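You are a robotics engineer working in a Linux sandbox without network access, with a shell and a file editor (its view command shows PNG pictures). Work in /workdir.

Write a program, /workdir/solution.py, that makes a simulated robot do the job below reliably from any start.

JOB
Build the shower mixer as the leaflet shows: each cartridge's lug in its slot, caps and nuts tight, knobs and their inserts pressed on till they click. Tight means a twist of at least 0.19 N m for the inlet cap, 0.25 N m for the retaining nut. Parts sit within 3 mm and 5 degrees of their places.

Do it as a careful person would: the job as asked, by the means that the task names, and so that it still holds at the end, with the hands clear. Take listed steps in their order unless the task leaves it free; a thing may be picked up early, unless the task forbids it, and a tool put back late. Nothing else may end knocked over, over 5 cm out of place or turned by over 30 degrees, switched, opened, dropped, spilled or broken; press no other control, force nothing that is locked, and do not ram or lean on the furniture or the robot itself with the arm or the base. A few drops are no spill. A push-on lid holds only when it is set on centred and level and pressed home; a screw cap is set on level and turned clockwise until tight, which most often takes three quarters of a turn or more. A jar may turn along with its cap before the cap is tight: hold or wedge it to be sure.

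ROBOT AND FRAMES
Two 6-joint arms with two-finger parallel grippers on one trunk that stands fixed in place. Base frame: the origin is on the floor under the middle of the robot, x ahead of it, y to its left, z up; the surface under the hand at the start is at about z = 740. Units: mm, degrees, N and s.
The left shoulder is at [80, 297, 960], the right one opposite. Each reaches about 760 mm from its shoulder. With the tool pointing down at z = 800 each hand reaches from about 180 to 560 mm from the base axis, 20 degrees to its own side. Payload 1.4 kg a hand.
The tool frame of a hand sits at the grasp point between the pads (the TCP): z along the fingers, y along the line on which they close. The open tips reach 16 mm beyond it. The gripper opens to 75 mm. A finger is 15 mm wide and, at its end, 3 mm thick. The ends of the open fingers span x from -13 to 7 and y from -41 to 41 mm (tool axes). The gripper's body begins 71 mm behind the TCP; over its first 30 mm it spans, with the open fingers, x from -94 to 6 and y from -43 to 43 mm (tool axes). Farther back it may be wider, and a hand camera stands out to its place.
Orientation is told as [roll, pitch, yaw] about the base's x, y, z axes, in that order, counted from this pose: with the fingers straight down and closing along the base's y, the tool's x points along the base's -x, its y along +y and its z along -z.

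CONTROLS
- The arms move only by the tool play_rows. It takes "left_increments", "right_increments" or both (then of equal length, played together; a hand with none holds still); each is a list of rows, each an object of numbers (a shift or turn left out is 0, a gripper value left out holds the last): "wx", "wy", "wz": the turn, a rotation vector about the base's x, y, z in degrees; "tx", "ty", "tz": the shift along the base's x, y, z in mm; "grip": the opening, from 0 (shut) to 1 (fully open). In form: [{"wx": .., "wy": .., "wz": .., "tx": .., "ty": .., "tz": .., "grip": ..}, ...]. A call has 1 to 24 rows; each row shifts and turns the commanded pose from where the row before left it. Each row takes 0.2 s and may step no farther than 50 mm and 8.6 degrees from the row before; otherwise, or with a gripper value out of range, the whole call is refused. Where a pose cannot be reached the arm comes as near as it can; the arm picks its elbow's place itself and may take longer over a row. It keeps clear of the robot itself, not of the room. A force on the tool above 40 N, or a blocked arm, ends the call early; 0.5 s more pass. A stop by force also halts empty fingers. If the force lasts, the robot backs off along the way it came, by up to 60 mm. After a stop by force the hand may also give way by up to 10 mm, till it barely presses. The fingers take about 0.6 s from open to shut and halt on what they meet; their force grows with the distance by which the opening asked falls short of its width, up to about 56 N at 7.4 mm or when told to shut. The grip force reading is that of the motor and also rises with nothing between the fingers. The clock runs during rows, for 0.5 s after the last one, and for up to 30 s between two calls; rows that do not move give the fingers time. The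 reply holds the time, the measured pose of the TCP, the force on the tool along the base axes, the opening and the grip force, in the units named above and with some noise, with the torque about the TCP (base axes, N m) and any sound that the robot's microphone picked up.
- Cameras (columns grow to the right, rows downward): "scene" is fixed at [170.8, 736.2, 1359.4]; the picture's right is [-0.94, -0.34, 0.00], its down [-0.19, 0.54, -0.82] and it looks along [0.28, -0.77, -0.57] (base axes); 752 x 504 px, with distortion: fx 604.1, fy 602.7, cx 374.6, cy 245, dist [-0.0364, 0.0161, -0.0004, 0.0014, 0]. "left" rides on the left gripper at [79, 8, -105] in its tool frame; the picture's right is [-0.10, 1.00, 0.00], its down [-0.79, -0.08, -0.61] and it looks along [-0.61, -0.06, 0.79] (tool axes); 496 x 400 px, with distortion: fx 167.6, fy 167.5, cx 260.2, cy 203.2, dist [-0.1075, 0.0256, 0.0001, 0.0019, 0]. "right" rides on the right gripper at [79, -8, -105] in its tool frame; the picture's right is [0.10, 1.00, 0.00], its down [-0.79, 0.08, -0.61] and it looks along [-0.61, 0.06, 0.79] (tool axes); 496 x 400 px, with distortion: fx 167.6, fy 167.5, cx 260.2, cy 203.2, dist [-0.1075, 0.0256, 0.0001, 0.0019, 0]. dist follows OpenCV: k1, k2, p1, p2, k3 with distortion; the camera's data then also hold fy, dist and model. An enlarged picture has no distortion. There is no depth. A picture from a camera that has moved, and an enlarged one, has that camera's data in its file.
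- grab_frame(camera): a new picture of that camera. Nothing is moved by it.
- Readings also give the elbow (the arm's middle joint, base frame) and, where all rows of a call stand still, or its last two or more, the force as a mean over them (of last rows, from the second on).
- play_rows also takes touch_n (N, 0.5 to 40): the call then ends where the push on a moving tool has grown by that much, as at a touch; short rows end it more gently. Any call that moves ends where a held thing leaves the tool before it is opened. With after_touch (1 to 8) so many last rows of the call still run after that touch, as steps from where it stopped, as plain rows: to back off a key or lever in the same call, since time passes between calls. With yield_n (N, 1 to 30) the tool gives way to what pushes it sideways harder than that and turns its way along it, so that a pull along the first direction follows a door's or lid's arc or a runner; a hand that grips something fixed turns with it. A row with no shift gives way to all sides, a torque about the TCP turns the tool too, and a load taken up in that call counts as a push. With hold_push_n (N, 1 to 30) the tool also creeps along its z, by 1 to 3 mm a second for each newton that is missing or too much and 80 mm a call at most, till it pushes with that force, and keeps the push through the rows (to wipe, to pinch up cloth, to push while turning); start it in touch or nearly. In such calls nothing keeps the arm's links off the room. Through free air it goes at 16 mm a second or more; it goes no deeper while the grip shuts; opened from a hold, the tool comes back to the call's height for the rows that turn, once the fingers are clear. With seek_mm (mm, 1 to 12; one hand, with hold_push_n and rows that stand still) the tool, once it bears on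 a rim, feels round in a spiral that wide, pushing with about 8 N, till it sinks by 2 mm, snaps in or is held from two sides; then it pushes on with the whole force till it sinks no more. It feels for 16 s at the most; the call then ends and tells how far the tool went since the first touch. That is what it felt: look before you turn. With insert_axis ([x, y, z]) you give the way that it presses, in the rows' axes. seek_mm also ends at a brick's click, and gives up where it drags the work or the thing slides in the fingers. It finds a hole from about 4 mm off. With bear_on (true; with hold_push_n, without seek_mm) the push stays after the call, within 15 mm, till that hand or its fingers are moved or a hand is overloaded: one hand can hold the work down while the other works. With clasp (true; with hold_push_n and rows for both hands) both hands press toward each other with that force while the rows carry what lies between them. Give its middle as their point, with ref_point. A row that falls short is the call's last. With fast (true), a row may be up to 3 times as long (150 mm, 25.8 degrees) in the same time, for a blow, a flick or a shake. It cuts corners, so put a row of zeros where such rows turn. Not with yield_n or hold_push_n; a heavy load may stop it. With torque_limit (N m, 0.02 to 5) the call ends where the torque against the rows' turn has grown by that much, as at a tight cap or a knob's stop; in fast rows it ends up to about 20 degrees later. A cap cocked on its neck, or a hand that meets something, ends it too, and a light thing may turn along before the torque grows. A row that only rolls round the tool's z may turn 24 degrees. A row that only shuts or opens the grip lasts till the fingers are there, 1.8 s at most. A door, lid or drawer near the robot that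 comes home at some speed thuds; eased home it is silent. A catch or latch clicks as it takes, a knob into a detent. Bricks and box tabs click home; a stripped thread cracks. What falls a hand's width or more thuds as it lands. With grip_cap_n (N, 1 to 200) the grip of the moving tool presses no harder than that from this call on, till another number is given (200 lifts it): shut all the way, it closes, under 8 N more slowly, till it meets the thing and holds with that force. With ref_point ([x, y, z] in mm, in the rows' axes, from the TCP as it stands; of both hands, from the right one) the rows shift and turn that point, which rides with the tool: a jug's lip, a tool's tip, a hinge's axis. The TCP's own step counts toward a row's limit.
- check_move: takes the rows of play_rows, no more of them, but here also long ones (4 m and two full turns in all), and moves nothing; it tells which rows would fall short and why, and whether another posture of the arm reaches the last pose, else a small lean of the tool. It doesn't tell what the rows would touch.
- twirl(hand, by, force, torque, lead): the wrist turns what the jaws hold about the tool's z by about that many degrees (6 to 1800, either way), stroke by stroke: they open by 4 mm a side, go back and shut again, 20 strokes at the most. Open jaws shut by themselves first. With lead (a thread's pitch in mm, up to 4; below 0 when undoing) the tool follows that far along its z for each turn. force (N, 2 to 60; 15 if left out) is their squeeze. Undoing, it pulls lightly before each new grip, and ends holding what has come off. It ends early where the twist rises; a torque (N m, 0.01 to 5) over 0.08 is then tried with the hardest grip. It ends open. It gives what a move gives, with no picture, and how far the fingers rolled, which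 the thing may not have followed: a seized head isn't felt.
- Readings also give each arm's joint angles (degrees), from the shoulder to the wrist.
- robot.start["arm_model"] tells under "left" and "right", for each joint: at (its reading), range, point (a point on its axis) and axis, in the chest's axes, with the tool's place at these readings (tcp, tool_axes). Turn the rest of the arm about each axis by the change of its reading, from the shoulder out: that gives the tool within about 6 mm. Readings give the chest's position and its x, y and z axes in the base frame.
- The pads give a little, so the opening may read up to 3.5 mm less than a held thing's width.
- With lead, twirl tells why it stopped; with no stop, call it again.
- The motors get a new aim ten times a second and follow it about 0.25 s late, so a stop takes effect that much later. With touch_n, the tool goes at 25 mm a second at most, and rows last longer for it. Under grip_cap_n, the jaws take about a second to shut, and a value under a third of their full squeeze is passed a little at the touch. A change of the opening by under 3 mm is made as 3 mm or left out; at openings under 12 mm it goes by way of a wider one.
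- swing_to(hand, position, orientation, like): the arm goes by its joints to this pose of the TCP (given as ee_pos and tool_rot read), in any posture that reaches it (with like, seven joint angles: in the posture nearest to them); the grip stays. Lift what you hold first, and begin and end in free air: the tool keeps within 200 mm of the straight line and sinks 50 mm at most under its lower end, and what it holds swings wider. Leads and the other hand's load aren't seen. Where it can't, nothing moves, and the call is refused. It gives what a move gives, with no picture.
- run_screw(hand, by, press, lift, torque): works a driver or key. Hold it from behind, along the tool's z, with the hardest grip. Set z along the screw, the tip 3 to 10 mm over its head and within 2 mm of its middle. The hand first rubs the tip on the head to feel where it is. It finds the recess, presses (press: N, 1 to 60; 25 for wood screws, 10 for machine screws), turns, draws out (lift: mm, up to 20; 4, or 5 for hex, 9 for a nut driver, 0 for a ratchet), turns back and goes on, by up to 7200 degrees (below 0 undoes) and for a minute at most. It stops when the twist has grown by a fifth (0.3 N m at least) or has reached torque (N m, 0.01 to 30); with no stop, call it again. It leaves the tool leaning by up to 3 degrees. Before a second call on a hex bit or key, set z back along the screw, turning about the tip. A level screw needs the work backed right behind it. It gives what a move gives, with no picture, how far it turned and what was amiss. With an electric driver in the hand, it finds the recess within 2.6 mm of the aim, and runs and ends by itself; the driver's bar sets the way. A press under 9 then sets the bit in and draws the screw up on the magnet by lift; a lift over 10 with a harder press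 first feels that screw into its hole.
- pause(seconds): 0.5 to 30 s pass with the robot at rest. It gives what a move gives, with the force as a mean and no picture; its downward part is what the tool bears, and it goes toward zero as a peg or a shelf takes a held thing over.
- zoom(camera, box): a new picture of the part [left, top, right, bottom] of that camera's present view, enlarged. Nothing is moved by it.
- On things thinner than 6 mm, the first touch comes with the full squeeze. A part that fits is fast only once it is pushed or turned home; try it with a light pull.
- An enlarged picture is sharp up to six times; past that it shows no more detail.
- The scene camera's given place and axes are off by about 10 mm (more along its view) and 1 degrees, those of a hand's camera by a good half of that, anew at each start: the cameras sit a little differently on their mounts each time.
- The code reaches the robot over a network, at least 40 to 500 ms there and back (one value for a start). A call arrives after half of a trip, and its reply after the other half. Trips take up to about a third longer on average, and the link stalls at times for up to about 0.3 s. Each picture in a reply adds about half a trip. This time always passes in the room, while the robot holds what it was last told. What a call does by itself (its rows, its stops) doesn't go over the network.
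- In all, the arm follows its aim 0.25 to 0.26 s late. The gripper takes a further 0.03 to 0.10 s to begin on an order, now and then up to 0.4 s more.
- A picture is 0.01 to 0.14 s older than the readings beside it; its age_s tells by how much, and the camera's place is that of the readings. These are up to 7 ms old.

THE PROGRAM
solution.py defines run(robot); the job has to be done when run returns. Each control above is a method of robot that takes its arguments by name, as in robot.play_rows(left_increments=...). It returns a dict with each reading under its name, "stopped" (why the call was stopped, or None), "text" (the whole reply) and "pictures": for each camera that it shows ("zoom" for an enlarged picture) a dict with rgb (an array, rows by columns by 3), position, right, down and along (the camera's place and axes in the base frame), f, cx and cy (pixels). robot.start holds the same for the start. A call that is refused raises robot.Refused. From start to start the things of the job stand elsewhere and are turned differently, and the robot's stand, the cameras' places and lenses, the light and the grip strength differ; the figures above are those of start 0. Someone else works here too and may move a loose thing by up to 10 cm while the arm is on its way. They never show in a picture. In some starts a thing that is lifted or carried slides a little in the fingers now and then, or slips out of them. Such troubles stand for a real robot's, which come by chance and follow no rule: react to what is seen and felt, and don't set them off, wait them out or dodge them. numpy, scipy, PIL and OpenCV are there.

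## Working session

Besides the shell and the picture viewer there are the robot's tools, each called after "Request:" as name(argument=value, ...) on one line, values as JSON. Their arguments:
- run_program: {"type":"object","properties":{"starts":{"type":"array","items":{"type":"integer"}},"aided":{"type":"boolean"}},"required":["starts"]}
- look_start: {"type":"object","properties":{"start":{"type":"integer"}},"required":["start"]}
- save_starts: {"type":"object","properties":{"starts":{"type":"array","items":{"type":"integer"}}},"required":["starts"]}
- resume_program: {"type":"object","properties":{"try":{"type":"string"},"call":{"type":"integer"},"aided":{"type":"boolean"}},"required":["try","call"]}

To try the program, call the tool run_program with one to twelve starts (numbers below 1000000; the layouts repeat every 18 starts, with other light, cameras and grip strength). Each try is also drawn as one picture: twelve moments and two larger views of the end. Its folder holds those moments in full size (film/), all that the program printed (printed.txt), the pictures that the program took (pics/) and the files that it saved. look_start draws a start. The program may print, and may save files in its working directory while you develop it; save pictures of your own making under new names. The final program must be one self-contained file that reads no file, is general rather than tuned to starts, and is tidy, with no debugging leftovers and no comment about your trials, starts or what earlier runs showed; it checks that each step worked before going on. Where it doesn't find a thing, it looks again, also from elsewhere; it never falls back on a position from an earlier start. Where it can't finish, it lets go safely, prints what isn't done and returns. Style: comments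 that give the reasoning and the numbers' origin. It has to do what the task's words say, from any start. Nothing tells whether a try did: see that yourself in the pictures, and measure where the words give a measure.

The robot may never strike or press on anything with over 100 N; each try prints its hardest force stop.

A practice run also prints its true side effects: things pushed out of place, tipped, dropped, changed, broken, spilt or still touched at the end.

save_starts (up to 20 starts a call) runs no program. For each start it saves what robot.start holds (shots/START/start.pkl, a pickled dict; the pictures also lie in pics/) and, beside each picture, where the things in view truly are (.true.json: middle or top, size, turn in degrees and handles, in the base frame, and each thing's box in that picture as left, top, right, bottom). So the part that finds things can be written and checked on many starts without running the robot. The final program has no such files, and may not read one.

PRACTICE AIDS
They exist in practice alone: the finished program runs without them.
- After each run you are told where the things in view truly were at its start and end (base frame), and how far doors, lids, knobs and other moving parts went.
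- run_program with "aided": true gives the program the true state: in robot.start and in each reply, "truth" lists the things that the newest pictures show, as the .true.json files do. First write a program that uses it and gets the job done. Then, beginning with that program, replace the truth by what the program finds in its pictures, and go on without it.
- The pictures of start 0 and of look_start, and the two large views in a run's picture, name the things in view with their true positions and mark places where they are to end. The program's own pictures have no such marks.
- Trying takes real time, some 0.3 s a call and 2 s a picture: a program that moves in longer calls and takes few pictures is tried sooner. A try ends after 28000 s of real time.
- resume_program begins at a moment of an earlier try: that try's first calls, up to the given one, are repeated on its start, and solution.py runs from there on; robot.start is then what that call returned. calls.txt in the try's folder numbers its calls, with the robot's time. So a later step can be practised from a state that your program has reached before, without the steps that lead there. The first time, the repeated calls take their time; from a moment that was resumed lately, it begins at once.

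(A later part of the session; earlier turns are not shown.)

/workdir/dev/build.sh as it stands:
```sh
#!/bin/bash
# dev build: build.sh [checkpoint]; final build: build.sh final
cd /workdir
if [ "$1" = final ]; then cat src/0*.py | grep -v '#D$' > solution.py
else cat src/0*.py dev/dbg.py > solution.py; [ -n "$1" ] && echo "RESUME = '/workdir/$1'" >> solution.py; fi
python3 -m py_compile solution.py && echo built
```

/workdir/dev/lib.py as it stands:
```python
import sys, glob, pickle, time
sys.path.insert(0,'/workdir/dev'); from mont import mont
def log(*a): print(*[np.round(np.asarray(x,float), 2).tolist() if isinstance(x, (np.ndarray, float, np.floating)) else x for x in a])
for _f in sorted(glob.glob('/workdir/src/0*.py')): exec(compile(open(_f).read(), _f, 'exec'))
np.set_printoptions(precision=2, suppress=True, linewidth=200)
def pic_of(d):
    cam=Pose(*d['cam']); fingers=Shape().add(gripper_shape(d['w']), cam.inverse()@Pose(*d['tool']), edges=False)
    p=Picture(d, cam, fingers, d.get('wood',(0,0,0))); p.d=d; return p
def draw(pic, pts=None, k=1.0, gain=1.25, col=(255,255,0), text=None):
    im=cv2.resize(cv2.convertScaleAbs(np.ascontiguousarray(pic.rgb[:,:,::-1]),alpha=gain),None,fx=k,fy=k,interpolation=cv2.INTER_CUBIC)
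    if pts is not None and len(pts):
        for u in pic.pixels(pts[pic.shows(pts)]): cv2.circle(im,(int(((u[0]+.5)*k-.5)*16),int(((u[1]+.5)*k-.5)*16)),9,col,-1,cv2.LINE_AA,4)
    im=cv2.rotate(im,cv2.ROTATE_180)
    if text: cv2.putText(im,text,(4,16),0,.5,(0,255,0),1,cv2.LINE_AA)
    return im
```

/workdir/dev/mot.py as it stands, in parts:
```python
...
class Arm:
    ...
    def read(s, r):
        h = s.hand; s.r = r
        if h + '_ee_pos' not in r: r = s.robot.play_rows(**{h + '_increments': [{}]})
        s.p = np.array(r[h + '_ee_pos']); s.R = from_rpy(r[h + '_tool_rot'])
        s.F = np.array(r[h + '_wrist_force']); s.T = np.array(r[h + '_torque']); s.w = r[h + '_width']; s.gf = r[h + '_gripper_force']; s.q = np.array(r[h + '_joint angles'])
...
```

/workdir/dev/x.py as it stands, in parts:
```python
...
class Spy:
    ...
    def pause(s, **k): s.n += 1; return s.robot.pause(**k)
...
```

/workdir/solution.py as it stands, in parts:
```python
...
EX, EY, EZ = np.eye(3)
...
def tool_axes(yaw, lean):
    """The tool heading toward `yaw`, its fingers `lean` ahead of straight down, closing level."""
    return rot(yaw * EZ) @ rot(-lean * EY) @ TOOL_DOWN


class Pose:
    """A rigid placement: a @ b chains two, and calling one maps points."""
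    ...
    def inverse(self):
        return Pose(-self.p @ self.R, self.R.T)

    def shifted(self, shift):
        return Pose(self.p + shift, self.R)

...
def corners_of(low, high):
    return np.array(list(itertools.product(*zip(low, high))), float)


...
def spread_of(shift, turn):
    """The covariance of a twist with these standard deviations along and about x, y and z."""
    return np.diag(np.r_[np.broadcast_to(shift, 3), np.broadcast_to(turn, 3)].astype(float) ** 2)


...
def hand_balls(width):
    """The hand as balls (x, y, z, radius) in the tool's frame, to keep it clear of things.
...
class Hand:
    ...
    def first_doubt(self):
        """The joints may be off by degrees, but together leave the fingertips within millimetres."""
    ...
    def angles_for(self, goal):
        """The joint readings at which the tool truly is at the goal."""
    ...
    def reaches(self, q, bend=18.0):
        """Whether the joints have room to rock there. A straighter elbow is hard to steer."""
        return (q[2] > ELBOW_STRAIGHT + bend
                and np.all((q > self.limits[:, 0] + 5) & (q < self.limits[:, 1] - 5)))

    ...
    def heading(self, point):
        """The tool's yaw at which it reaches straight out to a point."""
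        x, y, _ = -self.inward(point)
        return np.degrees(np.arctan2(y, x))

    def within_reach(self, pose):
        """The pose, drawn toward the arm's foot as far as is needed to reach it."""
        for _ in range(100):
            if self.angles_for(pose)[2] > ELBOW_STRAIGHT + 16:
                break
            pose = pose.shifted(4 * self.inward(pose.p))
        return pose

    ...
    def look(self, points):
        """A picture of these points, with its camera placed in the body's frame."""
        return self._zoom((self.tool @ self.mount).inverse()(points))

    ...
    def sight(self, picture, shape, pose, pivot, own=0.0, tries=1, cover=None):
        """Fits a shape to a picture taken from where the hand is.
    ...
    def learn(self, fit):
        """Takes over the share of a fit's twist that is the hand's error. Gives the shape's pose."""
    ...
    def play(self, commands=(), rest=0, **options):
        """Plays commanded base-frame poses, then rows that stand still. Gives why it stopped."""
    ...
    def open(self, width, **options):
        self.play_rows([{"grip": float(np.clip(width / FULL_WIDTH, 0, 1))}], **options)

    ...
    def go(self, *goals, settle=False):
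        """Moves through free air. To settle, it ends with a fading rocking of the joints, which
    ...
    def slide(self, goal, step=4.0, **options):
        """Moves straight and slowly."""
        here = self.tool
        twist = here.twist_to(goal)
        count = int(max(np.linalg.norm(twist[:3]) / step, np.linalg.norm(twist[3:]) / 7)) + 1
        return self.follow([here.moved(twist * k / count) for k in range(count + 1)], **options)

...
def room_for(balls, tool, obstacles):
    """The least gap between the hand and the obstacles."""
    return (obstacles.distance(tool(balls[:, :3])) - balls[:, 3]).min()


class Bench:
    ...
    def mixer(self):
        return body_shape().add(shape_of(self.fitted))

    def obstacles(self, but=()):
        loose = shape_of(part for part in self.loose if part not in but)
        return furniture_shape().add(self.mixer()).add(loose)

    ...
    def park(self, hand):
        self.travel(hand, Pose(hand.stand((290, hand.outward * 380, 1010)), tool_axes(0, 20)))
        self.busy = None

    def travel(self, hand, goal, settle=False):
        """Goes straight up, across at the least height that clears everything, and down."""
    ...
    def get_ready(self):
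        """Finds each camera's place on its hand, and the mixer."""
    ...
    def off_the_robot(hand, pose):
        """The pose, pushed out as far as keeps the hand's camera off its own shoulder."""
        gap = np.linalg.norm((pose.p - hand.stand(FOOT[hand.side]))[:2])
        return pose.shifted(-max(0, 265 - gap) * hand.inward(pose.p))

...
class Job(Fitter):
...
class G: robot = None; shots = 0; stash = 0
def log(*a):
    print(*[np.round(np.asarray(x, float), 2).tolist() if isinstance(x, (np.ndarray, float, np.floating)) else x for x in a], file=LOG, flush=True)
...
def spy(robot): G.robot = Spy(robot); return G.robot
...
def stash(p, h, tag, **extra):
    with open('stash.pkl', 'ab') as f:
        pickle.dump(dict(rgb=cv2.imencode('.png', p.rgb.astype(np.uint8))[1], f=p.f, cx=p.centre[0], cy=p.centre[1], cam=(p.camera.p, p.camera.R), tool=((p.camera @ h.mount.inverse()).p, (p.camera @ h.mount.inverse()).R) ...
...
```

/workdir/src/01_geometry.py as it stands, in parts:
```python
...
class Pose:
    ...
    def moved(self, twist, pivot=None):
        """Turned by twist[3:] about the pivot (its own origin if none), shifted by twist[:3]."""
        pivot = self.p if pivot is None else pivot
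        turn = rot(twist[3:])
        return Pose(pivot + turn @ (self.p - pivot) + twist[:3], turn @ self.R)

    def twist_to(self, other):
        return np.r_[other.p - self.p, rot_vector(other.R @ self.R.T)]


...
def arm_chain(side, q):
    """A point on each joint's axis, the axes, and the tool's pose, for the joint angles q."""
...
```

View /workdir/tmp/m.png

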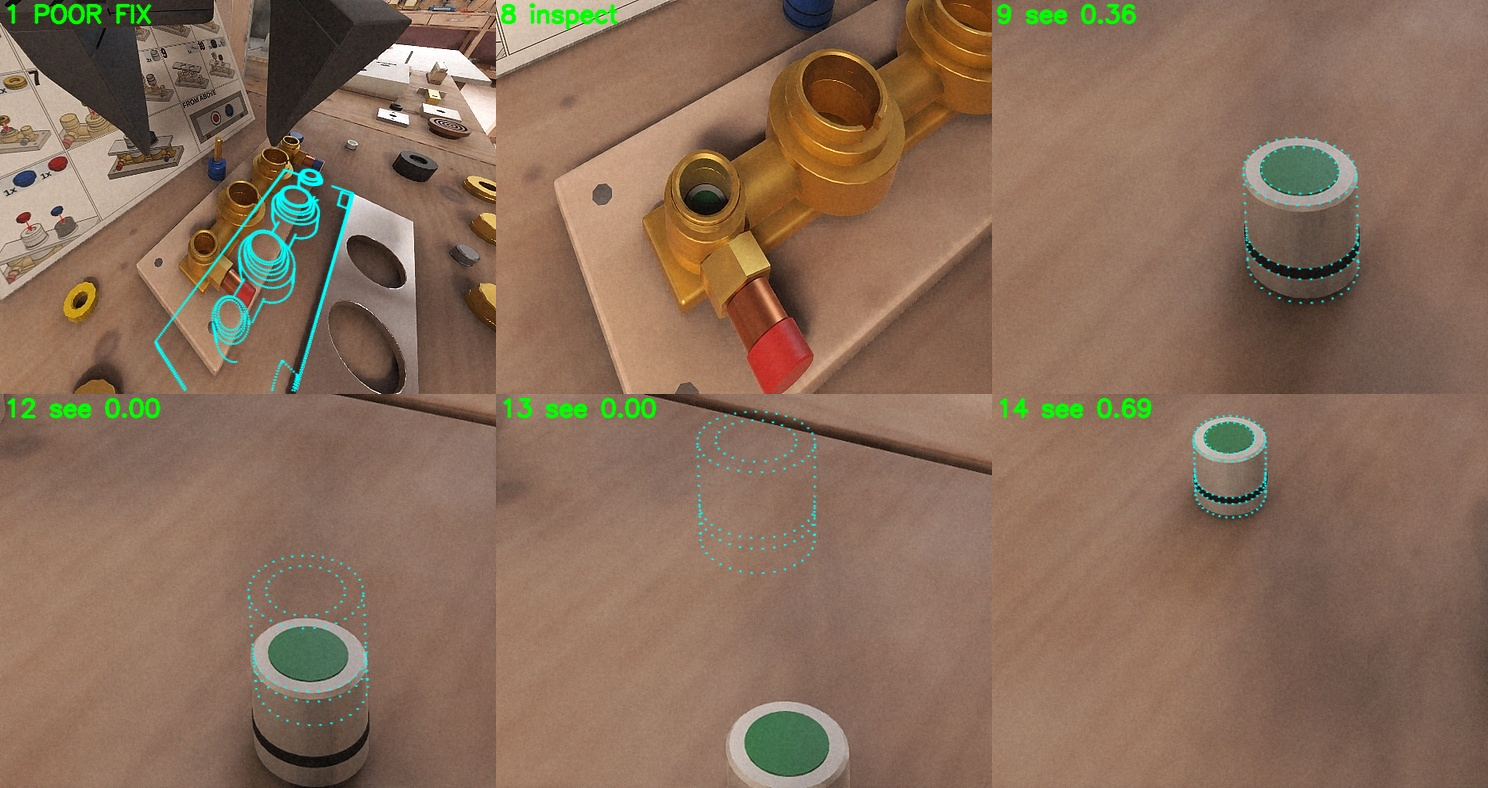

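```bash
cd /workdir; ls runs/*/*.pkl | tr '\n' ' ' | cut -c1-2500; ls tmp/*.py | tr '\n' ' '; grep -c . runs/034_start1/log.txt; grep -n "fix" runs/034_start1/log.txt | head -40 | cut -c1-110
```

```text
runs/005_start0/shots.pkl runs/006_start1/shots.pkl runs/007_start1/shots.pkl runs/008_start0/shots.pkl runs/009_start2/shots.pkl runs/011_start4/rec.pkl runs/013_start0/data.pkl runs/014_start0/data.pkl runs/017_start0/ck_cap.pkl runs/017_start0/ck_filter.pkl runs/017_start0/ck_setup.pkl runs/018_start0/ck_setup.pkl runs/019_start0/ck_cap.pkl runs/019_start0/ck_filter.pkl runs/019_start0/ck_setup.pkl runs/020_start0/ck_capstop.pkl runs/021_start0/ck_capstop2.pkl runs/022_start0/ck_capdone.pkl runs/022_start0/shots.pkl runs/023_start0/ck_carthover.pkl runs/023_start0/ck_cartin.pkl runs/023_start0/ck_cartturned.pkl runs/023_start0/shots.pkl runs/024_start0/stiff.pkl runs/025_start0/stiff.pkl runs/026_start0/ck_cartdone.pkl runs/026_start0/ck_nutover.pkl runs/026_start0/shots.pkl runs/027_start0/ck_nutdone.pkl runs/027_start0/ck_nuton.pkl runs/027_start0/ck_nutstop.pkl runs/027_start0/shots.pkl runs/028_start0/ck_ringhover.pkl runs/028_start0/ck_ringon.pkl runs/028_start0/ck_sleevehover.pkl runs/028_start0/ck_sleeveon.pkl runs/029_start0/ck_inserthover.pkl runs/029_start0/ck_inserton.pkl runs/029_start0/ck_knobhover.pkl runs/029_start0/ck_knobon.pkl runs/029_start0/shots.pkl runs/030_start0/ck_plateheld.pkl runs/030_start0/ck_plateover.pkl runs/030_start0/shots.pkl runs/031_start0/shots.pkl runs/032_start0/ck_plateset.pkl runs/032_start0/shots.pkl runs/033_start1/data.pkl runs/033_start12/data.pkl runs/033_start13/data.pkl runs/033_start14/data.pkl runs/033_start15/data.pkl runs/033_start16/data.pkl runs/033_start3/data.pkl runs/033_start5/data.pkl runs/033_start8/data.pkl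 runs/034_start0/ck0.pkl runs/034_start0/stash.pkl runs/034_start1/ck0.pkl runs/034_start1/stash.pkl 
tmp/det.py tmp/det2.py tmp/det3.py tmp/det4.py tmp/k1.py tmp/k2.py tmp/k3.py tmp/lug.py tmp/ortho.py tmp/plan.py tmp/t1.py tmp/t10.py tmp/t11.py tmp/t12.py tmp/t2.py tmp/t3.py tmp/t4.py tmp/t5.py tmp/t6.py tmp/t7.py tmp/t8.py tmp/t9.py tmp/u1.py 291
3: fix left 0.71 1065 [-2.4, -3.73, -4.11, 0.41, 1.29, -0.05]
4: fix left 0.67 1023 [-2.28, -1.87, -3.55, 0.34, 0.92, 0.13]
5: fix left 0.71 670 [-14.7, 10.66, -16.5, 1.3, 4.41, -0.07]
8: fix right 0.67 917 [1.12, -4.55, 0.39, 0.55, -1.06, 0.21]
9: fix right 0.65 1027 [0.24, -11.14, -3.89, -0.47, -1.08, -0.11]
10: fix right 0.65 595 [1.35, -0.72, 8.22, 0.35, -0.05, -0.12]
21: fix left 0.66 1219 [2.19, 0.23, 5.53, -0.49, -0.9, 0.21]
24: fix left 0.65 1157 [-0.33, -1.53, 0.58, -0.18, -0.34, -0.13]
28: fix left 0.66 1181 [0.36, 0.67, 0.38, -0.05, -0.24, 0.09]
32: fix left 0.66 1182 [0.6, 0.34, 0.33, -0.07, -0.23, 0.1]
37: fix left 0.67 1194 [0.95, 2.75, 2.85, -0.38, 0.52, 0.2]
44: fix right 0.68 933 [0.61, 0.91, 0.92, 0.14, -0.47, 0.01]
45: fix right 0.65 1027 [0.97, -2.86, -3.44, -0.31, -0.53, -0.2]
46: fix right 0.66 588 [-0.59, -0.83, 1.19, 0.21, 0.59, -0.05]
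52: fix right 0.68 911 [0.79, 1.21, 1.02, 0.22, -0.45, 0.07]
53: fix right 0.65 1025 [1.23, -2.81, -2.77, -0.24, -0.52, -0.21]
54: fix right 0.66 588 [-1.08, -0.2, 0.66, 0.15, 0.57, -0.02]
60: fix right 0.68 882 [0.29, 1.45, 0.8, 0.24, -0.41, 0.07]
61: fix right 0.65 1038 [1.49, -2.43, -2.45, -0.21, -0.6, -0.14]
62: fix right 0.66 586 [-1.26, -0.35, 0.47, 0.11, 0.58, -0.01]
68: fix right 0.68 927 [0.17, 1.45, 0.96, 0.16, -0.36, 0.04]
69: fix right 0.65 1026 [1.55, -2.41, -2.12, -0.22, -0.58, -0.18]
70: fix right 0.66 590 [-1.12, -0.26, 0.27, 0.12, 0.54, -0.02]
73: fix right 0.64 1200 [0.95, 2.7, 3.73, 0.55, -0.07, 0.05]
80: fix right 0.67 885 [0.34, 1.49, 1.05, 0.12, -0.41, 0.06]
81: fix right 0.65 1041 [1.57, -2.39, -1.73, -0.21, -0.62, -0.15]
82: fix right 0.66 585 [-1.38, -0.26, -0.14, 0.08, 0.61, -0.01]
88: fix right 0.67 938 [0.22, 1.3, 1.23, 0.17, -0.34, 0.01]
89: fix right 0.65 1038 [1.43, -2.22, -1.6, -0.23, -0.61, -0.12]
90: fix right 0.66 587 [-1.5, 0.32, -0.21, 0.16, 0.64, 0.02]
96: fix right 0.67 928 [0.5, 0.91, 0.97, 0.1, -0.42, -0.01]
97: fix right 0.65 1027 [1.56, -2.05, -1.47, -0.14, -0.65, -0.09]
98: fix right 0.66 589 [-1.45, -0.36, 0.04, 0.1, 0.64, -0.02]
104: fix right 0.67 904 [0.32, 1.24, 1.13, 0.17, -0.3, 0.03]
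105: fix right 0.66 1026 [1.53, -2.26, -1.65, -0.22, -0.58, -0.14]
106: fix right 0.66 583 [-1.23, 0.11, 0.29, 0.13, 0.59, -0.0]
109: fix right 0.64 1204 [-0.0, 2.07, 2.21, 0.39, 0.05, 0.04]
116: fix right 0.68 908 [0.35, 1.25, 0.91, 0.12, -0.36, -0.0]
117: fix right 0.66 1026 [1.41, -2.03, -1.42, -0.2, -0.63, -0.1]
118: fix right 0.66 590 [-1.34, -0.15, -0.0, 0.05, 0.54, -0.02]
```

```bash
cd /workdir; cat > dev/exp_cal.py <<'E'
def run(robot):
    robot = spy(robot)
    try: cal(robot)
    except Exception:
        import traceback; log(traceback.format_exc())
def cal(robot):
    job = Job(robot); rng = np.random.default_rng(1); out = []
    whole = corners_of((-50, -145, 0), (50, 145, 70))
    for hand in job.get_ready():
        n = 0
        while n < 50:
            p = np.array([rng.uniform(-230, 70), hand.outward * rng.uniform(-130, 250), rng.uniform(125, 210)])
            pose = Pose(p, tool_axes(hand.heading(p) + rng.uniform(-50, 50), rng.uniform(12, 47)))
            pose = hand.within_reach(job.off_the_robot(hand, pose))
            if not hand.reaches(hand.angles_for(pose), 12) or room_for(hand_balls(75), pose, job.obstacles()) < 40: continue
            loc = (pose @ hand.mount).inverse()(whole)
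            if loc[:, 2].min() < 20 or (np.abs(loc[:, 0] / loc[:, 2]) < 1.4).mean() < .7 or (np.abs(loc[:, 1] / loc[:, 2]) < 1.1).mean() < .7: continue
            n += 1
            job.travel(hand, pose, settle=n % 2 == 0)
            pic = hand.look(whole * (1.6, 1.15, 1.1))
            hand.doubt = hand.doubt + 0.05 * hand.first_doubt()
            fit = hand.sight(pic, job.mixer(), Pose(), 35 * EZ, spread_of(8, 1.5), tries=5)
            cam = fit.pose.inverse() @ pic.camera
            log(hand.side, n, fit.support, fit.count, fit.twist)
            out.append(dict(side=hand.side, q=hand.angles, qr=hand.reply[hand.side + '_joint angles'] if hand.side + '_joint angles' in hand.reply else None, cam=(cam.p, cam.R), info=fit.information, support=fit.support, count=fit.count,
                 mount=(hand.mount.p, hand.mount.R), stand=(hand.stand.p, hand.stand.R), settle=n % 2 == 0, force=hand.force, torque=hand.torque))
            stash(pic, hand, 'cal')
            if fit.support > 0.5: hand.learn(fit)
    pickle.dump(out, open('cal.pkl', 'wb'))
    job.park(job.busy)
E
dev/build.sh; cat dev/exp_cal.py >> solution.py
```

```text
built
```

Request:
run_program(starts=[0,1,2], aided=true)

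```text
start 0: the program ran to its end; ended at 430 s after 223 calls; force stops 0; side effects: none; picture: runs/035_start0/film.png
truly, at the start (base frame, mm): check valve middle [393.0, 251.0, 748.0], turned -77.0 degrees; inlet filter middle [314.0, 142.0, 747.0], turned 10.0 degrees; check valve middle [501.0, -183.0, 748.0], turned 107.0 degrees; inlet filter middle [382.0, -52.0, 747.0], turned -11.0 degrees; thermostatic cartridge middle [360.0, 203.0, 780.0], turned -5.0 degrees; trim sleeve middle [585.0, 321.0, 761.0], turned -146.0 degrees; diverter cartridge middle [639.0, 24.0, 774.0], turned 0.0 degrees; trim sleeve middle [640.0, -227.0, 761.0], turned -32.0 degrees; temperature stop ring middle [632.0, 219.0, 745.0], turned 90.0 degrees; face plate middle [450.0, 52.0, 744.0], turned 90.0 degrees; inlet cap middle [353.0, -111.0, 750.0], turned -145.0 degrees; inlet cap middle [370.0, -6.0, 750.0], turned -165.0 degrees; retaining nut middle [566.0, 241.0, 746.0], turned -91.0 degrees; temperature knob middle [469.0, 274.0, 756.0], turned 125.0 degrees; knob insert middle [370.0, 306.0, 748.0], turned 172.0 degrees; retaining nut middle [344.0, -197.0, 746.0], turned 71.0 degrees
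truly, at the end (base frame, mm): check valve middle [393.0, 251.0, 748.0], turned -77.0 degrees; inlet filter middle [314.0, 142.0, 747.0], turned 10.0 degrees; check valve middle [501.0, -183.0, 748.0], turned 107.0 degrees; inlet filter middle [382.0, -52.0, 747.0], turned -11.0 degrees; thermostatic cartridge middle [360.0, 203.0, 780.0], turned -5.0 degrees; trim sleeve middle [585.0, 321.0, 761.0], turned -146.0 degrees; diverter cartridge middle [639.0, 24.0, 774.0], turned 0.0 degrees; trim sleeve middle [640.0, -227.0, 761.0], turned -32.0 degrees; temperature stop ring middle [632.0, 219.0, 745.0], turned 90.0 degrees; face plate middle [450.0, 52.0, 744.0], turned 90.0 degrees; inlet cap middle [353.0, -111.0, 750.0], turned -145.0 degrees; inlet cap middle [370.0, -6.0, 750.0], turned -165.0 degrees; retaining nut middle [566.0, 241.0, 746.0], turned -91.0 degrees; temperature knob middle [469.0, 274.0, 756.0], turned 125.0 degrees; knob insert middle [370.0, 306.0, 748.0], turned 172.0 degrees; retaining nut middle [344.0, -197.0, 746.0], turned 71.0 degrees

start 1: the program ran to its end; ended at 443 s after 223 calls; force stops 0; side effects: none; picture: runs/035_start1/film.png
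truly, at the start (base frame, mm): check valve middle [587.0, -49.0, 748.0], turned -37.0 degrees; inlet filter middle [295.0, 68.0, 747.0], turned -144.0 degrees; check valve middle [505.0, 279.0, 748.0], turned -19.0 degrees; inlet filter middle [358.0, 154.0, 747.0], turned 105.0 degrees; thermostatic cartridge middle [617.0, 290.0, 780.0], turned 101.0 degrees; trim sleeve middle [322.0, 253.0, 761.0], turned -141.0 degrees; diverter cartridge middle [349.0, -132.0, 774.0], turned 76.0 degrees; trim sleeve middle [418.0, -178.0, 761.0], turned -86.0 degrees; temperature stop ring middle [316.0, 4.0, 745.0], turned -165.0 degrees; face plate middle [417.0, 5.0, 744.0], turned -90.0 degrees; inlet cap middle [368.0, -267.0, 750.0], turned -32.0 degrees; inlet cap middle [326.0, -67.0, 750.0], turned 88.0 degrees; retaining nut middle [592.0, 228.0, 746.0], turned 86.0 degrees; temperature knob middle [446.0, 242.0, 756.0], turned 83.0 degrees; knob insert middle [357.0, 114.0, 748.0], turned 2.0 degrees; retaining nut middle [440.0, -240.0, 746.0], turned 85.0 degrees
truly, at the end (base frame, mm): check valve middle [587.0, -49.0, 748.0], turned -37.0 degrees; inlet filter middle [295.0, 68.0, 747.0], turned -144.0 degrees; check valve middle [505.0, 279.0, 748.0], turned -19.0 degrees; inlet filter middle [358.0, 154.0, 747.0], turned 105.0 degrees; thermostatic cartridge middle [617.0, 290.0, 780.0], turned 101.0 degrees; trim sleeve middle [322.0, 253.0, 761.0], turned -141.0 degrees; diverter cartridge middle [349.0, -132.0, 774.0], turned 76.0 degrees; trim sleeve middle [418.0, -178.0, 761.0], turned -86.0 degrees; temperature stop ring middle [316.0, 4.0, 745.0], turned -165.0 degrees; face plate middle [417.0, 5.0, 744.0], turned -90.0 degrees; inlet cap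 middle [368.0, -267.0, 750.0], turned -32.0 degrees; inlet cap middle [326.0, -67.0, 750.0], turned 88.0 degrees; retaining nut middle [592.0, 228.0, 746.0], turned 86.0 degrees; temperature knob middle [446.0, 242.0, 756.0], turned 83.0 degrees; knob insert middle [357.0, 114.0, 748.0], turned 2.0 degrees; retaining nut middle [440.0, -240.0, 746.0], turned 85.0 degrees

start 2: the program ran to its end; ended at 495 s after 223 calls; force stops 0; side effects: none; picture: runs/035_start2/film.png
truly, at the start (base frame, mm): check valve middle [383.0, -52.0, 748.0], turned 134.0 degrees; inlet filter middle [517.0, -127.0, 747.0], turned 18.0 degrees; check valve middle [350.0, 176.0, 748.0], turned 57.0 degrees; inlet filter middle [520.0, -239.0, 747.0], turned -59.0 degrees; thermostatic cartridge middle [395.0, 220.0, 780.0], turned 21.0 degrees; trim sleeve middle [476.0, 272.0, 761.0], turned 0.0 degrees; diverter cartridge middle [637.0, -74.0, 774.0], turned 73.0 degrees; trim sleeve middle [604.0, -161.0, 761.0], turned -96.0 degrees; temperature stop ring middle [384.0, 340.0, 745.0], turned -174.0 degrees; face plate middle [453.0, 51.0, 744.0], turned -87.0 degrees; inlet cap middle [637.0, 87.0, 750.0], turned -122.0 degrees; inlet cap middle [369.0, -100.0, 750.0], turned 26.0 degrees; retaining nut middle [583.0, 232.0, 746.0], turned -156.0 degrees; temperature knob middle [336.0, 259.0, 756.0], turned -166.0 degrees; knob insert middle [394.0, 279.0, 748.0], turned 153.0 degrees; retaining nut middle [355.0, -208.0, 746.0], turned -148.0 degrees
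truly, at the end (base frame, mm): check valve middle [383.0, -52.0, 748.0], turned 134.0 degrees; inlet filter middle [517.0, -127.0, 747.0], turned 18.0 degrees; check valve middle [350.0, 176.0, 748.0], turned 57.0 degrees; inlet filter middle [520.0, -239.0, 747.0], turned -59.0 degrees; thermostatic cartridge middle [395.0, 220.0, 780.0], turned 21.0 degrees; trim sleeve middle [476.0, 272.0, 761.0], turned 0.0 degrees; diverter cartridge middle [637.0, -74.0, 774.0], turned 73.0 degrees; trim sleeve middle [604.0, -161.0, 761.0], turned -96.0 degrees; temperature stop ring middle [384.0, 340.0, 745.0], turned -174.0 degrees; face plate middle [453.0, 51.0, 744.0], turned -87.0 degrees; inlet cap middle [637.0, 87.0, 750.0], turned -122.0 degrees; inlet cap middle [369.0, -100.0, 750.0], turned 26.0 degrees; retaining nut middle [583.0, 232.0, 746.0], turned -156.0 degrees; temperature knob middle [336.0, 259.0, 756.0], turned -166.0 degrees; knob insert middle [394.0, 279.0, 748.0], turned 153.0 degrees; retaining nut middle [355.0, -208.0, 746.0], turned -148.0 degrees
```

```bash
cd /workdir; cat > tmp/cal.py <<'E'
import sys; sys.path.insert(0,'/workdir/dev')
exec(open('/workdir/dev/lib.py').read())
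from scipy.optimize import least_squares
def torques(side,q):
    points, axes, tool = arm_chain(side, q)
    loads = [((points[1] + points[2]) / 2, 10, 2), ((points[2] + points[3]) / 2, 10, 3),(points[3], 4, 4), (points[4], 4, 5), (points[4] + 70 * tool.R[:, 2], 7, 6)]
    t = np.zeros(6)
    for c, w, j in loads:
        arm, ax = (c - points[:j]) / 1000, axes[:j]
        t[:j] += w * (arm[:, 0] * ax[:, 1] - arm[:, 1] * ax[:, 0])
    return t
def sets():
    for s in (0,1,2):
        D=pickle.load(open('/workdir/runs/035_start%d/cal.pkl'%s,'rb'))
        for side in ('left','right'):
            d=[x for x in D if x['side']==side and x['support']>.55 and x['count']>300]
            for x in d:
                x['tau']=torques(side,x['q']); C=np.linalg.inv(x['info'])+spread_of(.3,.12); x['W']=np.linalg.cholesky(np.linalg.inv(C)).T
            yield s,side,d
piv=Pose(35*EZ)
def resid(x,dq,stand,mount):
    cam=(Pose(*x['stand'])@arm_chain(x['side'],x['q']+dq)[2]).moved(stand,np.zeros(3))@Pose(*x['mount']).moved(mount)
    return piv.twist_to(cam@Pose(*x['cam']).inverse()@piv)
def solve(d,feats,sig,msig=(1,.2)):
    F=[feats(x) for x in d]; n=F[0].shape[1]
    prior=np.r_[sig,25,25,3,.4,.4,4,[msig[0]]*3,[msig[1]]*3]
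    def f(p,raw=False):
        r=[resid(x,Fx@p[:n],p[n:n+6],p[n+6:]) for x,Fx in zip(d,F)]
        if raw: return np.array(r)
        return np.r_[np.concatenate([x['W']@ri for x,ri in zip(d,r)]),p/prior]
    s=least_squares(f,np.zeros(n+12),max_nfev=8); return s.x,f(s.x,True),2*s.cost/len(d)/6
if __name__=='__main__':
  for s,side,d in sets():
    p,r,c=solve(d,lambda x:np.c_[np.eye(6),np.diag(x['tau'])],[3]*6+[.6]*6)
    print(s,side,len(d),'chi',round(c,2),'rms',r.std(0),'max',np.abs(r).max(0)); print('   off',p[:6],'sag',p[6:12],'mount',p[-6:])
E
python3 tmp/cal.py; grep -c . runs/035_start0/log.txt; awk '$3<0.55' runs/035_start*/log.txt | grep -v body | cut -c1-100 | head -20
```

```text
0 left 50 chi 136.49 rms [6.23 3.18 6.82 0.67 1.01 0.3 ] max [26.3  13.89 28.34  2.65  4.36  0.82]
   off [ 0.39  4.01 -3.18  4.18  1.14  0.92] sag [-0.   -0.03 -0.01  1.95  2.56 -0.  ] mount [ 4.41  1.06 14.76 -0.55  0.1  -0.05]
0 right 50 chi 55.8 rms [3.3  2.44 4.58 0.51 0.95 0.26] max [16.64  9.73 27.81  3.05  3.68  0.77]
   off [-1.3   2.07  4.87  3.17 -0.74  0.71] sag [-0.    0.04 -1.24  0.91  3.45  0.  ] mount [ 0.11  5.33 -1.37  0.28 -0.79 -0.45]
1 left 50 chi 8.42 rms [1.47 1.31 1.54 0.24 0.53 0.26] max [6.42 3.86 9.37 0.62 2.82 0.64]
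   off [ 0.1   0.72  0.92 -4.27  0.7  -0.27] sag [ 0.   -0.03  0.05  0.25  0.68 -0.  ] mount [ 2.31  0.92  0.5   0.13 -0.62 -0.06]
1 right 50 chi 15.69 rms [2.06 1.65 2.11 0.28 0.82 0.22] max [7.04 4.51 9.17 1.17 3.2  0.65]
   off [-0.04  3.38 -1.37  3.29  1.18 -4.38] sag [-0.   -0.07 -0.1   0.33  0.95  0.  ] mount [ 0.68 -0.43 -3.72 -0.45 -0.6   0.05]
2 left 49 chi 128.42 rms [5.73 3.53 6.68 0.72 1.01 0.32] max [30.55 18.49 26.94  3.11  4.11  1.03]
   off [ 1.37 -3.96 11.3  -4.48  0.47 -1.24] sag [-0.    0.09 -1.94  1.91 -1.28 -0.  ] mount [ 5.7  -2.06 -5.71 -0.61 -0.88  0.21]
2 right 50 chi 6.73 rms [1.22 1.29 1.35 0.28 0.53 0.21] max [5.08 3.67 8.09 0.78 2.57 0.78]
   off [ 0.15  1.52  1.37 -4.46  0.64 -0.94] sag [-0.   -0.05 -0.06 -0.19  0.76  0.  ] mount [ 0.91  0.16 -2.17 -0.05 -0.6  -0.02]
104
left 45 0.24 879 [25.79, -21.31, 10.85, -4.33, -17.08, 3.68]
```

```bash
cd /workdir; cat > tmp/cal2.py <<'E'
exec(open('/workdir/tmp/cal.py').read().split("if __name__")[0])
W,H=250,170; img=np.full((6*H,6*W,3),255,np.uint8)
for k,(s,side,d) in enumerate(sets()):
    # per-pose joint errors, stand and mount shared
    n=len(d)
    def J(x):
        r0=resid(x,np.zeros(6),np.zeros(6),np.zeros(6)); E=np.eye(18)*.01
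        return r0,np.array([(resid(x,e[:6],e[6:12],e[12:])-r0)/.01 for e in E]).T
    A=np.zeros((6*n+6*n+18,6*n+18)); b=np.zeros(len(A))
    for i,x in enumerate(d):
        r0,Jx=J(x); A[6*i:6*i+6,6*i:6*i+6]=x['W']@Jx[:,:6]; A[6*i:6*i+6,6*n:6*n+6]=x['W']@Jx[:,:6]; A[6*i:6*i+6,6*n+6:]=x['W']@Jx[:,6:]; b[6*i:6*i+6]=-x['W']@r0
    A[6*n:]=np.diag(1/np.r_[np.tile([.3,.3,.3,1.5,.7,.7],n),[3]*6,25,25,3,.4,.4,4,[1]*3,[.2]*3])
    p=np.linalg.lstsq(A,b,rcond=None)[0]; dq=p[:6*n].reshape(n,6)
    print(s,side,'std',dq.std(0),'off',p[6*n:6*n+6],'mount',p[-6:])
    tau=np.array([x['tau'] for x in d]); q=np.array([x['q'] for x in d])
    for j,(xs,ys,nm) in enumerate([(tau[:,3],dq[:,3],'dq4/tau4'),(q[:,3],dq[:,3],'dq4/q4'),(tau[:,4],dq[:,4],'dq5/tau5'),(q[:,5],dq[:,5],'dq6/q6'),(q[:,2],dq[:,2],'dq3/q3'),(q[:,1],dq[:,1],'dq2/q2')]):
        o=np.array([j*W,k*H]); cv2.rectangle(img,tuple(map(int,o)),tuple(map(int,o+(W,H))),(0,0,0)); cv2.putText(img,'%s %.1f..%.1f'%(nm,xs.min(),xs.max()),tuple(map(int,o+(4,12))),0,.4,(0,0,0))
        for a,c,x in zip(xs,ys,d): cv2.circle(img,tuple(map(int,o+(10+(a-xs.min())/np.ptp(xs)*(W-20),H/2-c*18))),2,(0,0,255) if x['settle'] else (255,0,0),-1)
cv2.imwrite('/workdir/tmp/m.png',img)
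E
python3 tmp/cal2.py
```

```text
0 left std [0.16 0.33 0.29 0.71 0.25 0.29] off [ 0.04  1.14 -1.97  3.86  1.09  1.14] mount [ 0.08  0.92 -0.16  0.13 -0.21 -0.07]
0 right std [0.16 0.27 0.16 0.61 0.28 0.16] off [-0.35  2.02 -1.4   1.89 -1.19  0.9 ] mount [ 0.79  1.52 -2.48  0.14 -0.3  -0.14]
1 left std [0.15 0.17 0.1  0.36 0.19 0.21] off [-0.37  0.05 -0.15 -2.87  0.48  0.11] mount [-0.14 -0.4  -1.05  0.09 -0.22  0.03]
1 right std [0.14 0.16 0.18 0.48 0.24 0.21] off [ 0.51  1.66 -1.06  2.72  1.38 -4.52] mount [ 1.26  0.7  -2.07 -0.11 -0.34 -0.04]
2 left std [0.14 0.4  0.28 0.86 0.18 0.17] off [ 0.27  0.47 -1.28 -3.43  0.43 -1.04] mount [ 1.33  0.08 -0.73  0.17 -0.23  0.  ]
2 right std [0.18 0.14 0.09 0.27 0.23 0.16] off [ 0.53  0.02  1.1  -4.24  0.55 -1.28] mount [ 0.1  -0.43 -2.11 -0.14 -0.28  0.04]
```

View /workdir/tmp/m.png

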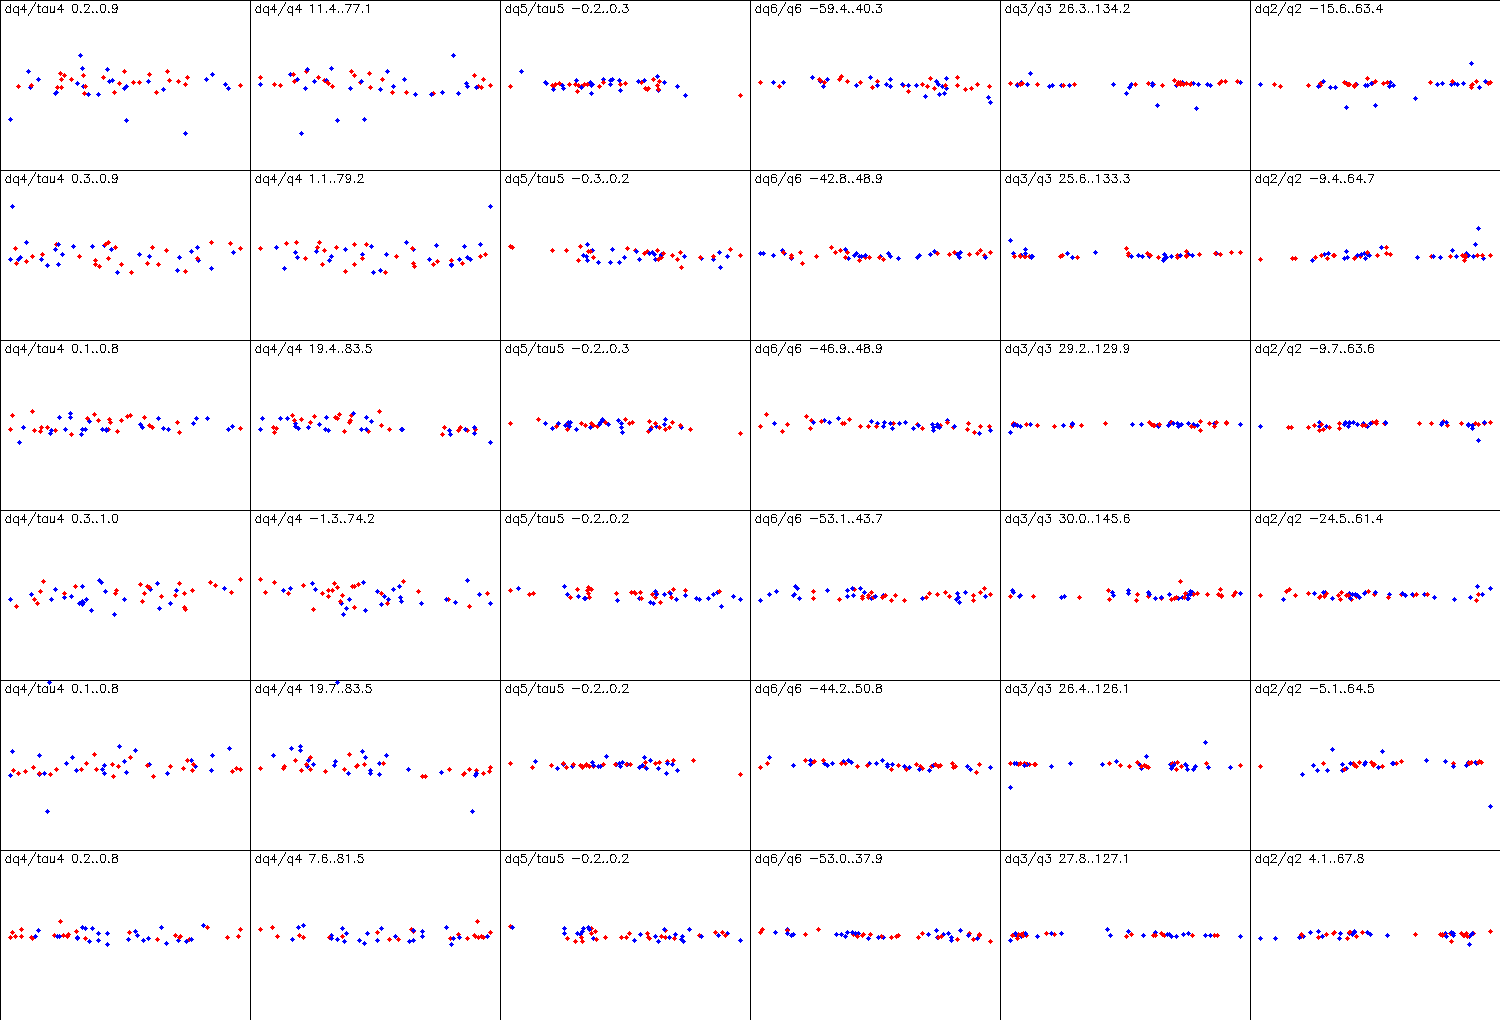

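```bash
cd /workdir; cat > tmp/cal3.py <<'E'
exec(open('/workdir/tmp/cal.py').read().split("if __name__")[0])
for s,side,d in sets():
    ds=[x for x in d if x['settle']]
    p,r,c=solve(ds,lambda x:np.c_[np.eye(6),np.diag(x['tau'])],[3]*6+[.6]*6)
    print(s,side,len(ds),'chi',round(c,2),'rms',r.std(0),'max',np.abs(r).max(0)); print('   off',p[:6],'sag',p[6:12],'mount',p[-6:])
    for x in d:
        if not x['settle']:
            ri=resid(x,p[:6]+p[6:12]*x['tau'],p[12:18],p[18:])
            if np.linalg.norm(ri[:3])>8: print('      ',ri,'q',x['q'].round(),'qr-q',None if x['qr'] is None else (np.array(x['qr'])[[0,1,3,4,5,6]]-x['q']-[0,0,0,0,90,0]).round(1))
E
python3 tmp/cal3.py; python3 -c "
import pickle; d=pickle.load(open('/workdir/shots/0/start.pkl','rb')); print(d.keys()); print({k:v for k,v in d['pictures']['left'].items() if k!='rgb'})"
```

```text
0 left 25 chi 5.12 rms [1.5  1.02 0.82 0.29 0.4  0.26] max [3.63 1.83 1.52 0.63 1.48 0.63]
   off [0.2  2.32 0.79 4.15 1.4  1.05] sag [-0.   -0.01 -0.47  0.25  0.37  0.  ] mount [ 1.36  1.   -2.21  0.09 -0.47 -0.07]
       [-31.87   1.77 -27.71   0.04   4.59   0.02] q [ -3.  24.  95.  23. -25. -30.] qr-q [ 5.3  0.3 -0.5  0.1 -0.   0. ]
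       [12.16 -9.34 20.76 -1.76 -2.51  0.65] q [-40.  57.  36.  67.   3.  12.] qr-q [79.   0.8 -1.5  0.3 -0.  -0.1]
       [-12.42  15.28 -13.91   2.59   1.2    0.7 ] q [-55.  38.  81.  34.  22.  40.] qr-q [109.1   0.1  -0.2  -0.1  -0.1  -0.1]
       [-27.14  10.73 -33.78   1.13   3.07  -0.43] q [-26.  14. 114.  41. -13. -54.] qr-q [51.4  0.4 -0.6  0.1 -0.   0.2]
0 right 25 chi 3.91 rms [1.37 0.95 0.76 0.21 0.77 0.19] max [3.02 2.09 1.48 0.48 3.22 0.53]
   off [-0.7   1.55  1.91  1.53 -0.97  0.67] sag [-0.   -0.03 -0.39  0.21  0.83 -0.  ] mount [ 2.    1.78 -2.01  0.22 -0.46 -0.17]
       [ 6.3   7.31 12.64  1.28 -1.69  0.08] q [ 38.  60.  33.  61. -15. -34.] qr-q [-0.1  1.  -1.8  0.9 30.  67.6]
       [ 4.85  4.43  5.15  1.01 -0.28  0.16] q [33. 57. 27. 76. 11. 25.] qr-q [  0.1   0.9  -1.7   0.8 -21.9 -50.4]
       [22.69 13.5  32.1   3.21 -3.98  0.19] q [30. 61. 26. 79. 13. 47.] qr-q [  0.1   0.4  -1.1   0.3 -26.5 -93.9]
       [ 4.45  3.98  6.3   1.15 -0.81  0.19] q [40. 53. 33. 71.  1. -4.] qr-q [ 0.   0.8 -1.3  0.6 -1.3  8.9]
1 left 25 chi 2.64 rms [0.95 0.91 0.68 0.21 0.39 0.25] max [2.32 2.02 1.42 0.59 0.81 0.68]
   off [-0.11  1.27  0.75 -3.75  0.79 -0.26] sag [-0.   -0.03 -0.09  0.24  0.81 -0.  ] mount [ 1.03 -1.16 -1.47  0.07 -0.5   0.1 ]
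       [ -9.23   5.73 -10.7   -0.02   2.95   0.13] q [-21.  60.  29.  84. -11. -41.] qr-q [41.2 -0.4  0.5 -0.3  0.   0.1]
1 right 25 chi 3.8 rms [1.05 0.98 0.91 0.21 0.8  0.15] max [1.98 2.89 2.28 0.54 3.28 0.33]
   off [-0.03  3.5  -0.95  2.43  1.35 -4.4 ] sag [ 0.   -0.11 -0.07  0.09  0.48 -0.  ] mount [ 0.85  0.67 -3.28 -0.27 -0.31 -0.04]
       [ 3.16  3.58  7.95  1.11 -1.2  -0.01] q [ 31.  61.  32.  71. -18. -46.] qr-q [-0.2  0.9 -1.6  0.8 35.9 91.8]
       [-8.09 -2.23 -7.32 -0.34  0.86  0.19] q [ 28.  12. 115.  26.  -9. -14.] qr-q [-0.1  0.3 -0.6  0.1 17.2 27.6]
       [ 7.35  6.32 10.95  1.4  -2.19 -0.18] q [ 34.  57.  31.  67.  -7. -11.] qr-q [-0.1  1.2 -2.3  1.1 13.  21.7]
2 left 25 chi 4.11 rms [0.88 0.79 0.76 0.19 0.3  0.2 ] max [2.21 1.76 2.22 0.41 0.96 0.54]
   off [ 0.3   1.6   0.95 -4.17  0.22 -0.92] sag [ 0.   -0.02 -0.36  0.18  0.03  0.  ] mount [ 3.26 -0.05 -2.41  0.17 -0.41  0.02]
       [ 9.8  -6.96 12.9  -0.92 -1.81 -0.14] q [-29.  32.  85.  28.   7.  10.] qr-q [57.1  0.2  0.   0.  -0.1 -0.1]
       [35.82 -3.77 37.1  -0.38 -4.05  0.11] q [ -5.  17. 111.  41.   2.   8.] qr-q [10.   0.3 -0.1 -0.1  0.  -0. ]
       [-25.41  21.89 -29.27   3.32   3.83   0.24] q [-38.  64.  26.  79.   4.  18.] qr-q [75.9 -0.2 -0.5  0.4 -0.1 -0. ]
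2 right 25 chi 2.27 rms [0.6  0.83 0.75 0.32 0.22 0.15] max [1.67 2.51 2.7  0.75 0.5  0.36]
   off [ 0.28  1.31  1.26 -4.21  0.64 -0.99] sag [-0.   -0.03 -0.12  0.04  0.95  0.  ] mount [ 0.52  0.94 -2.47  0.02 -0.6  -0.08]
       [-6.04 -3.9  -8.42 -0.11  0.82  0.19] q [32. 62. 28. 69.  7. 17.] qr-q [  0.2   1.   -1.6   0.9 -13.9 -33.8]
dict_keys(['stopped', 'text', 'time_s', 'left_ee_pos', 'left_tool_rot', 'left_wrist_force', 'left_torque', 'left_width', 'left_gripper_force', 'left_joint angles', 'left_elbow', 'right_ee_pos', 'right_tool_rot', 'right_wrist_force', 'right_torque', 'right_width', 'right_gripper_force', 'right_joint angles', 'right_elbow', 'chest position', 'chest axes', 'pictures', 'arm_model'])
{'position': array([ 214.1,  272.9, 1086.1]), 'right': array([ 0.0992,  0.9951, -0.0054]), 'down': array([ 0.7821, -0.0746,  0.6185]), 'along': array([ 0.6152, -0.0656, -0.7857]), 'f': 167.6, 'cx': 260.2, 'cy': 203.2, 'fy': 167.5, 'dist': array([-1.075e-01,  2.560e-02,  1.000e-04,  1.900e-03,  0.000e+00]), 'model': 'radial', 'age_s': 0.028}
```

```bash
cd /workdir; python3 - <<'E'
s=open('dev/exp_cal.py').read()
s=s.replace("            if fit.support > 0.5: hand.learn(fit)\n","""            if n > 4 and n % 2 and np.linalg.norm(fit.twist[:3]) > 14:
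                def again(tag):
                    pic = hand.look(whole * (1.6, 1.15, 1.1)); f = hand.sight(pic, job.mixer(), Pose(), 35 * EZ, spread_of(8, 1.5), tries=5)
                    log('   ', tag, f.support, f.twist, hand.angles, hand.force, hand.torque)
                log(hand.reply['text']); again('again'); r = robot.pause(seconds=2); again('pause')
                hand.play([], rest=2); again('rest')
                hand.slide(hand.tool.shifted(3 * EZ)); again('up3')
                hand.go(pose, settle=True); again('settle'); G.stash += 1
                if G.stash > 2: return
            elif fit.support > 0.5 and n % 2 == 0: hand.learn(fit)
""")
open('dev/exp_cal2.py','w').write(s)
E
dev/build.sh; cat dev/exp_cal2.py >> solution.py
```

```text
built
```

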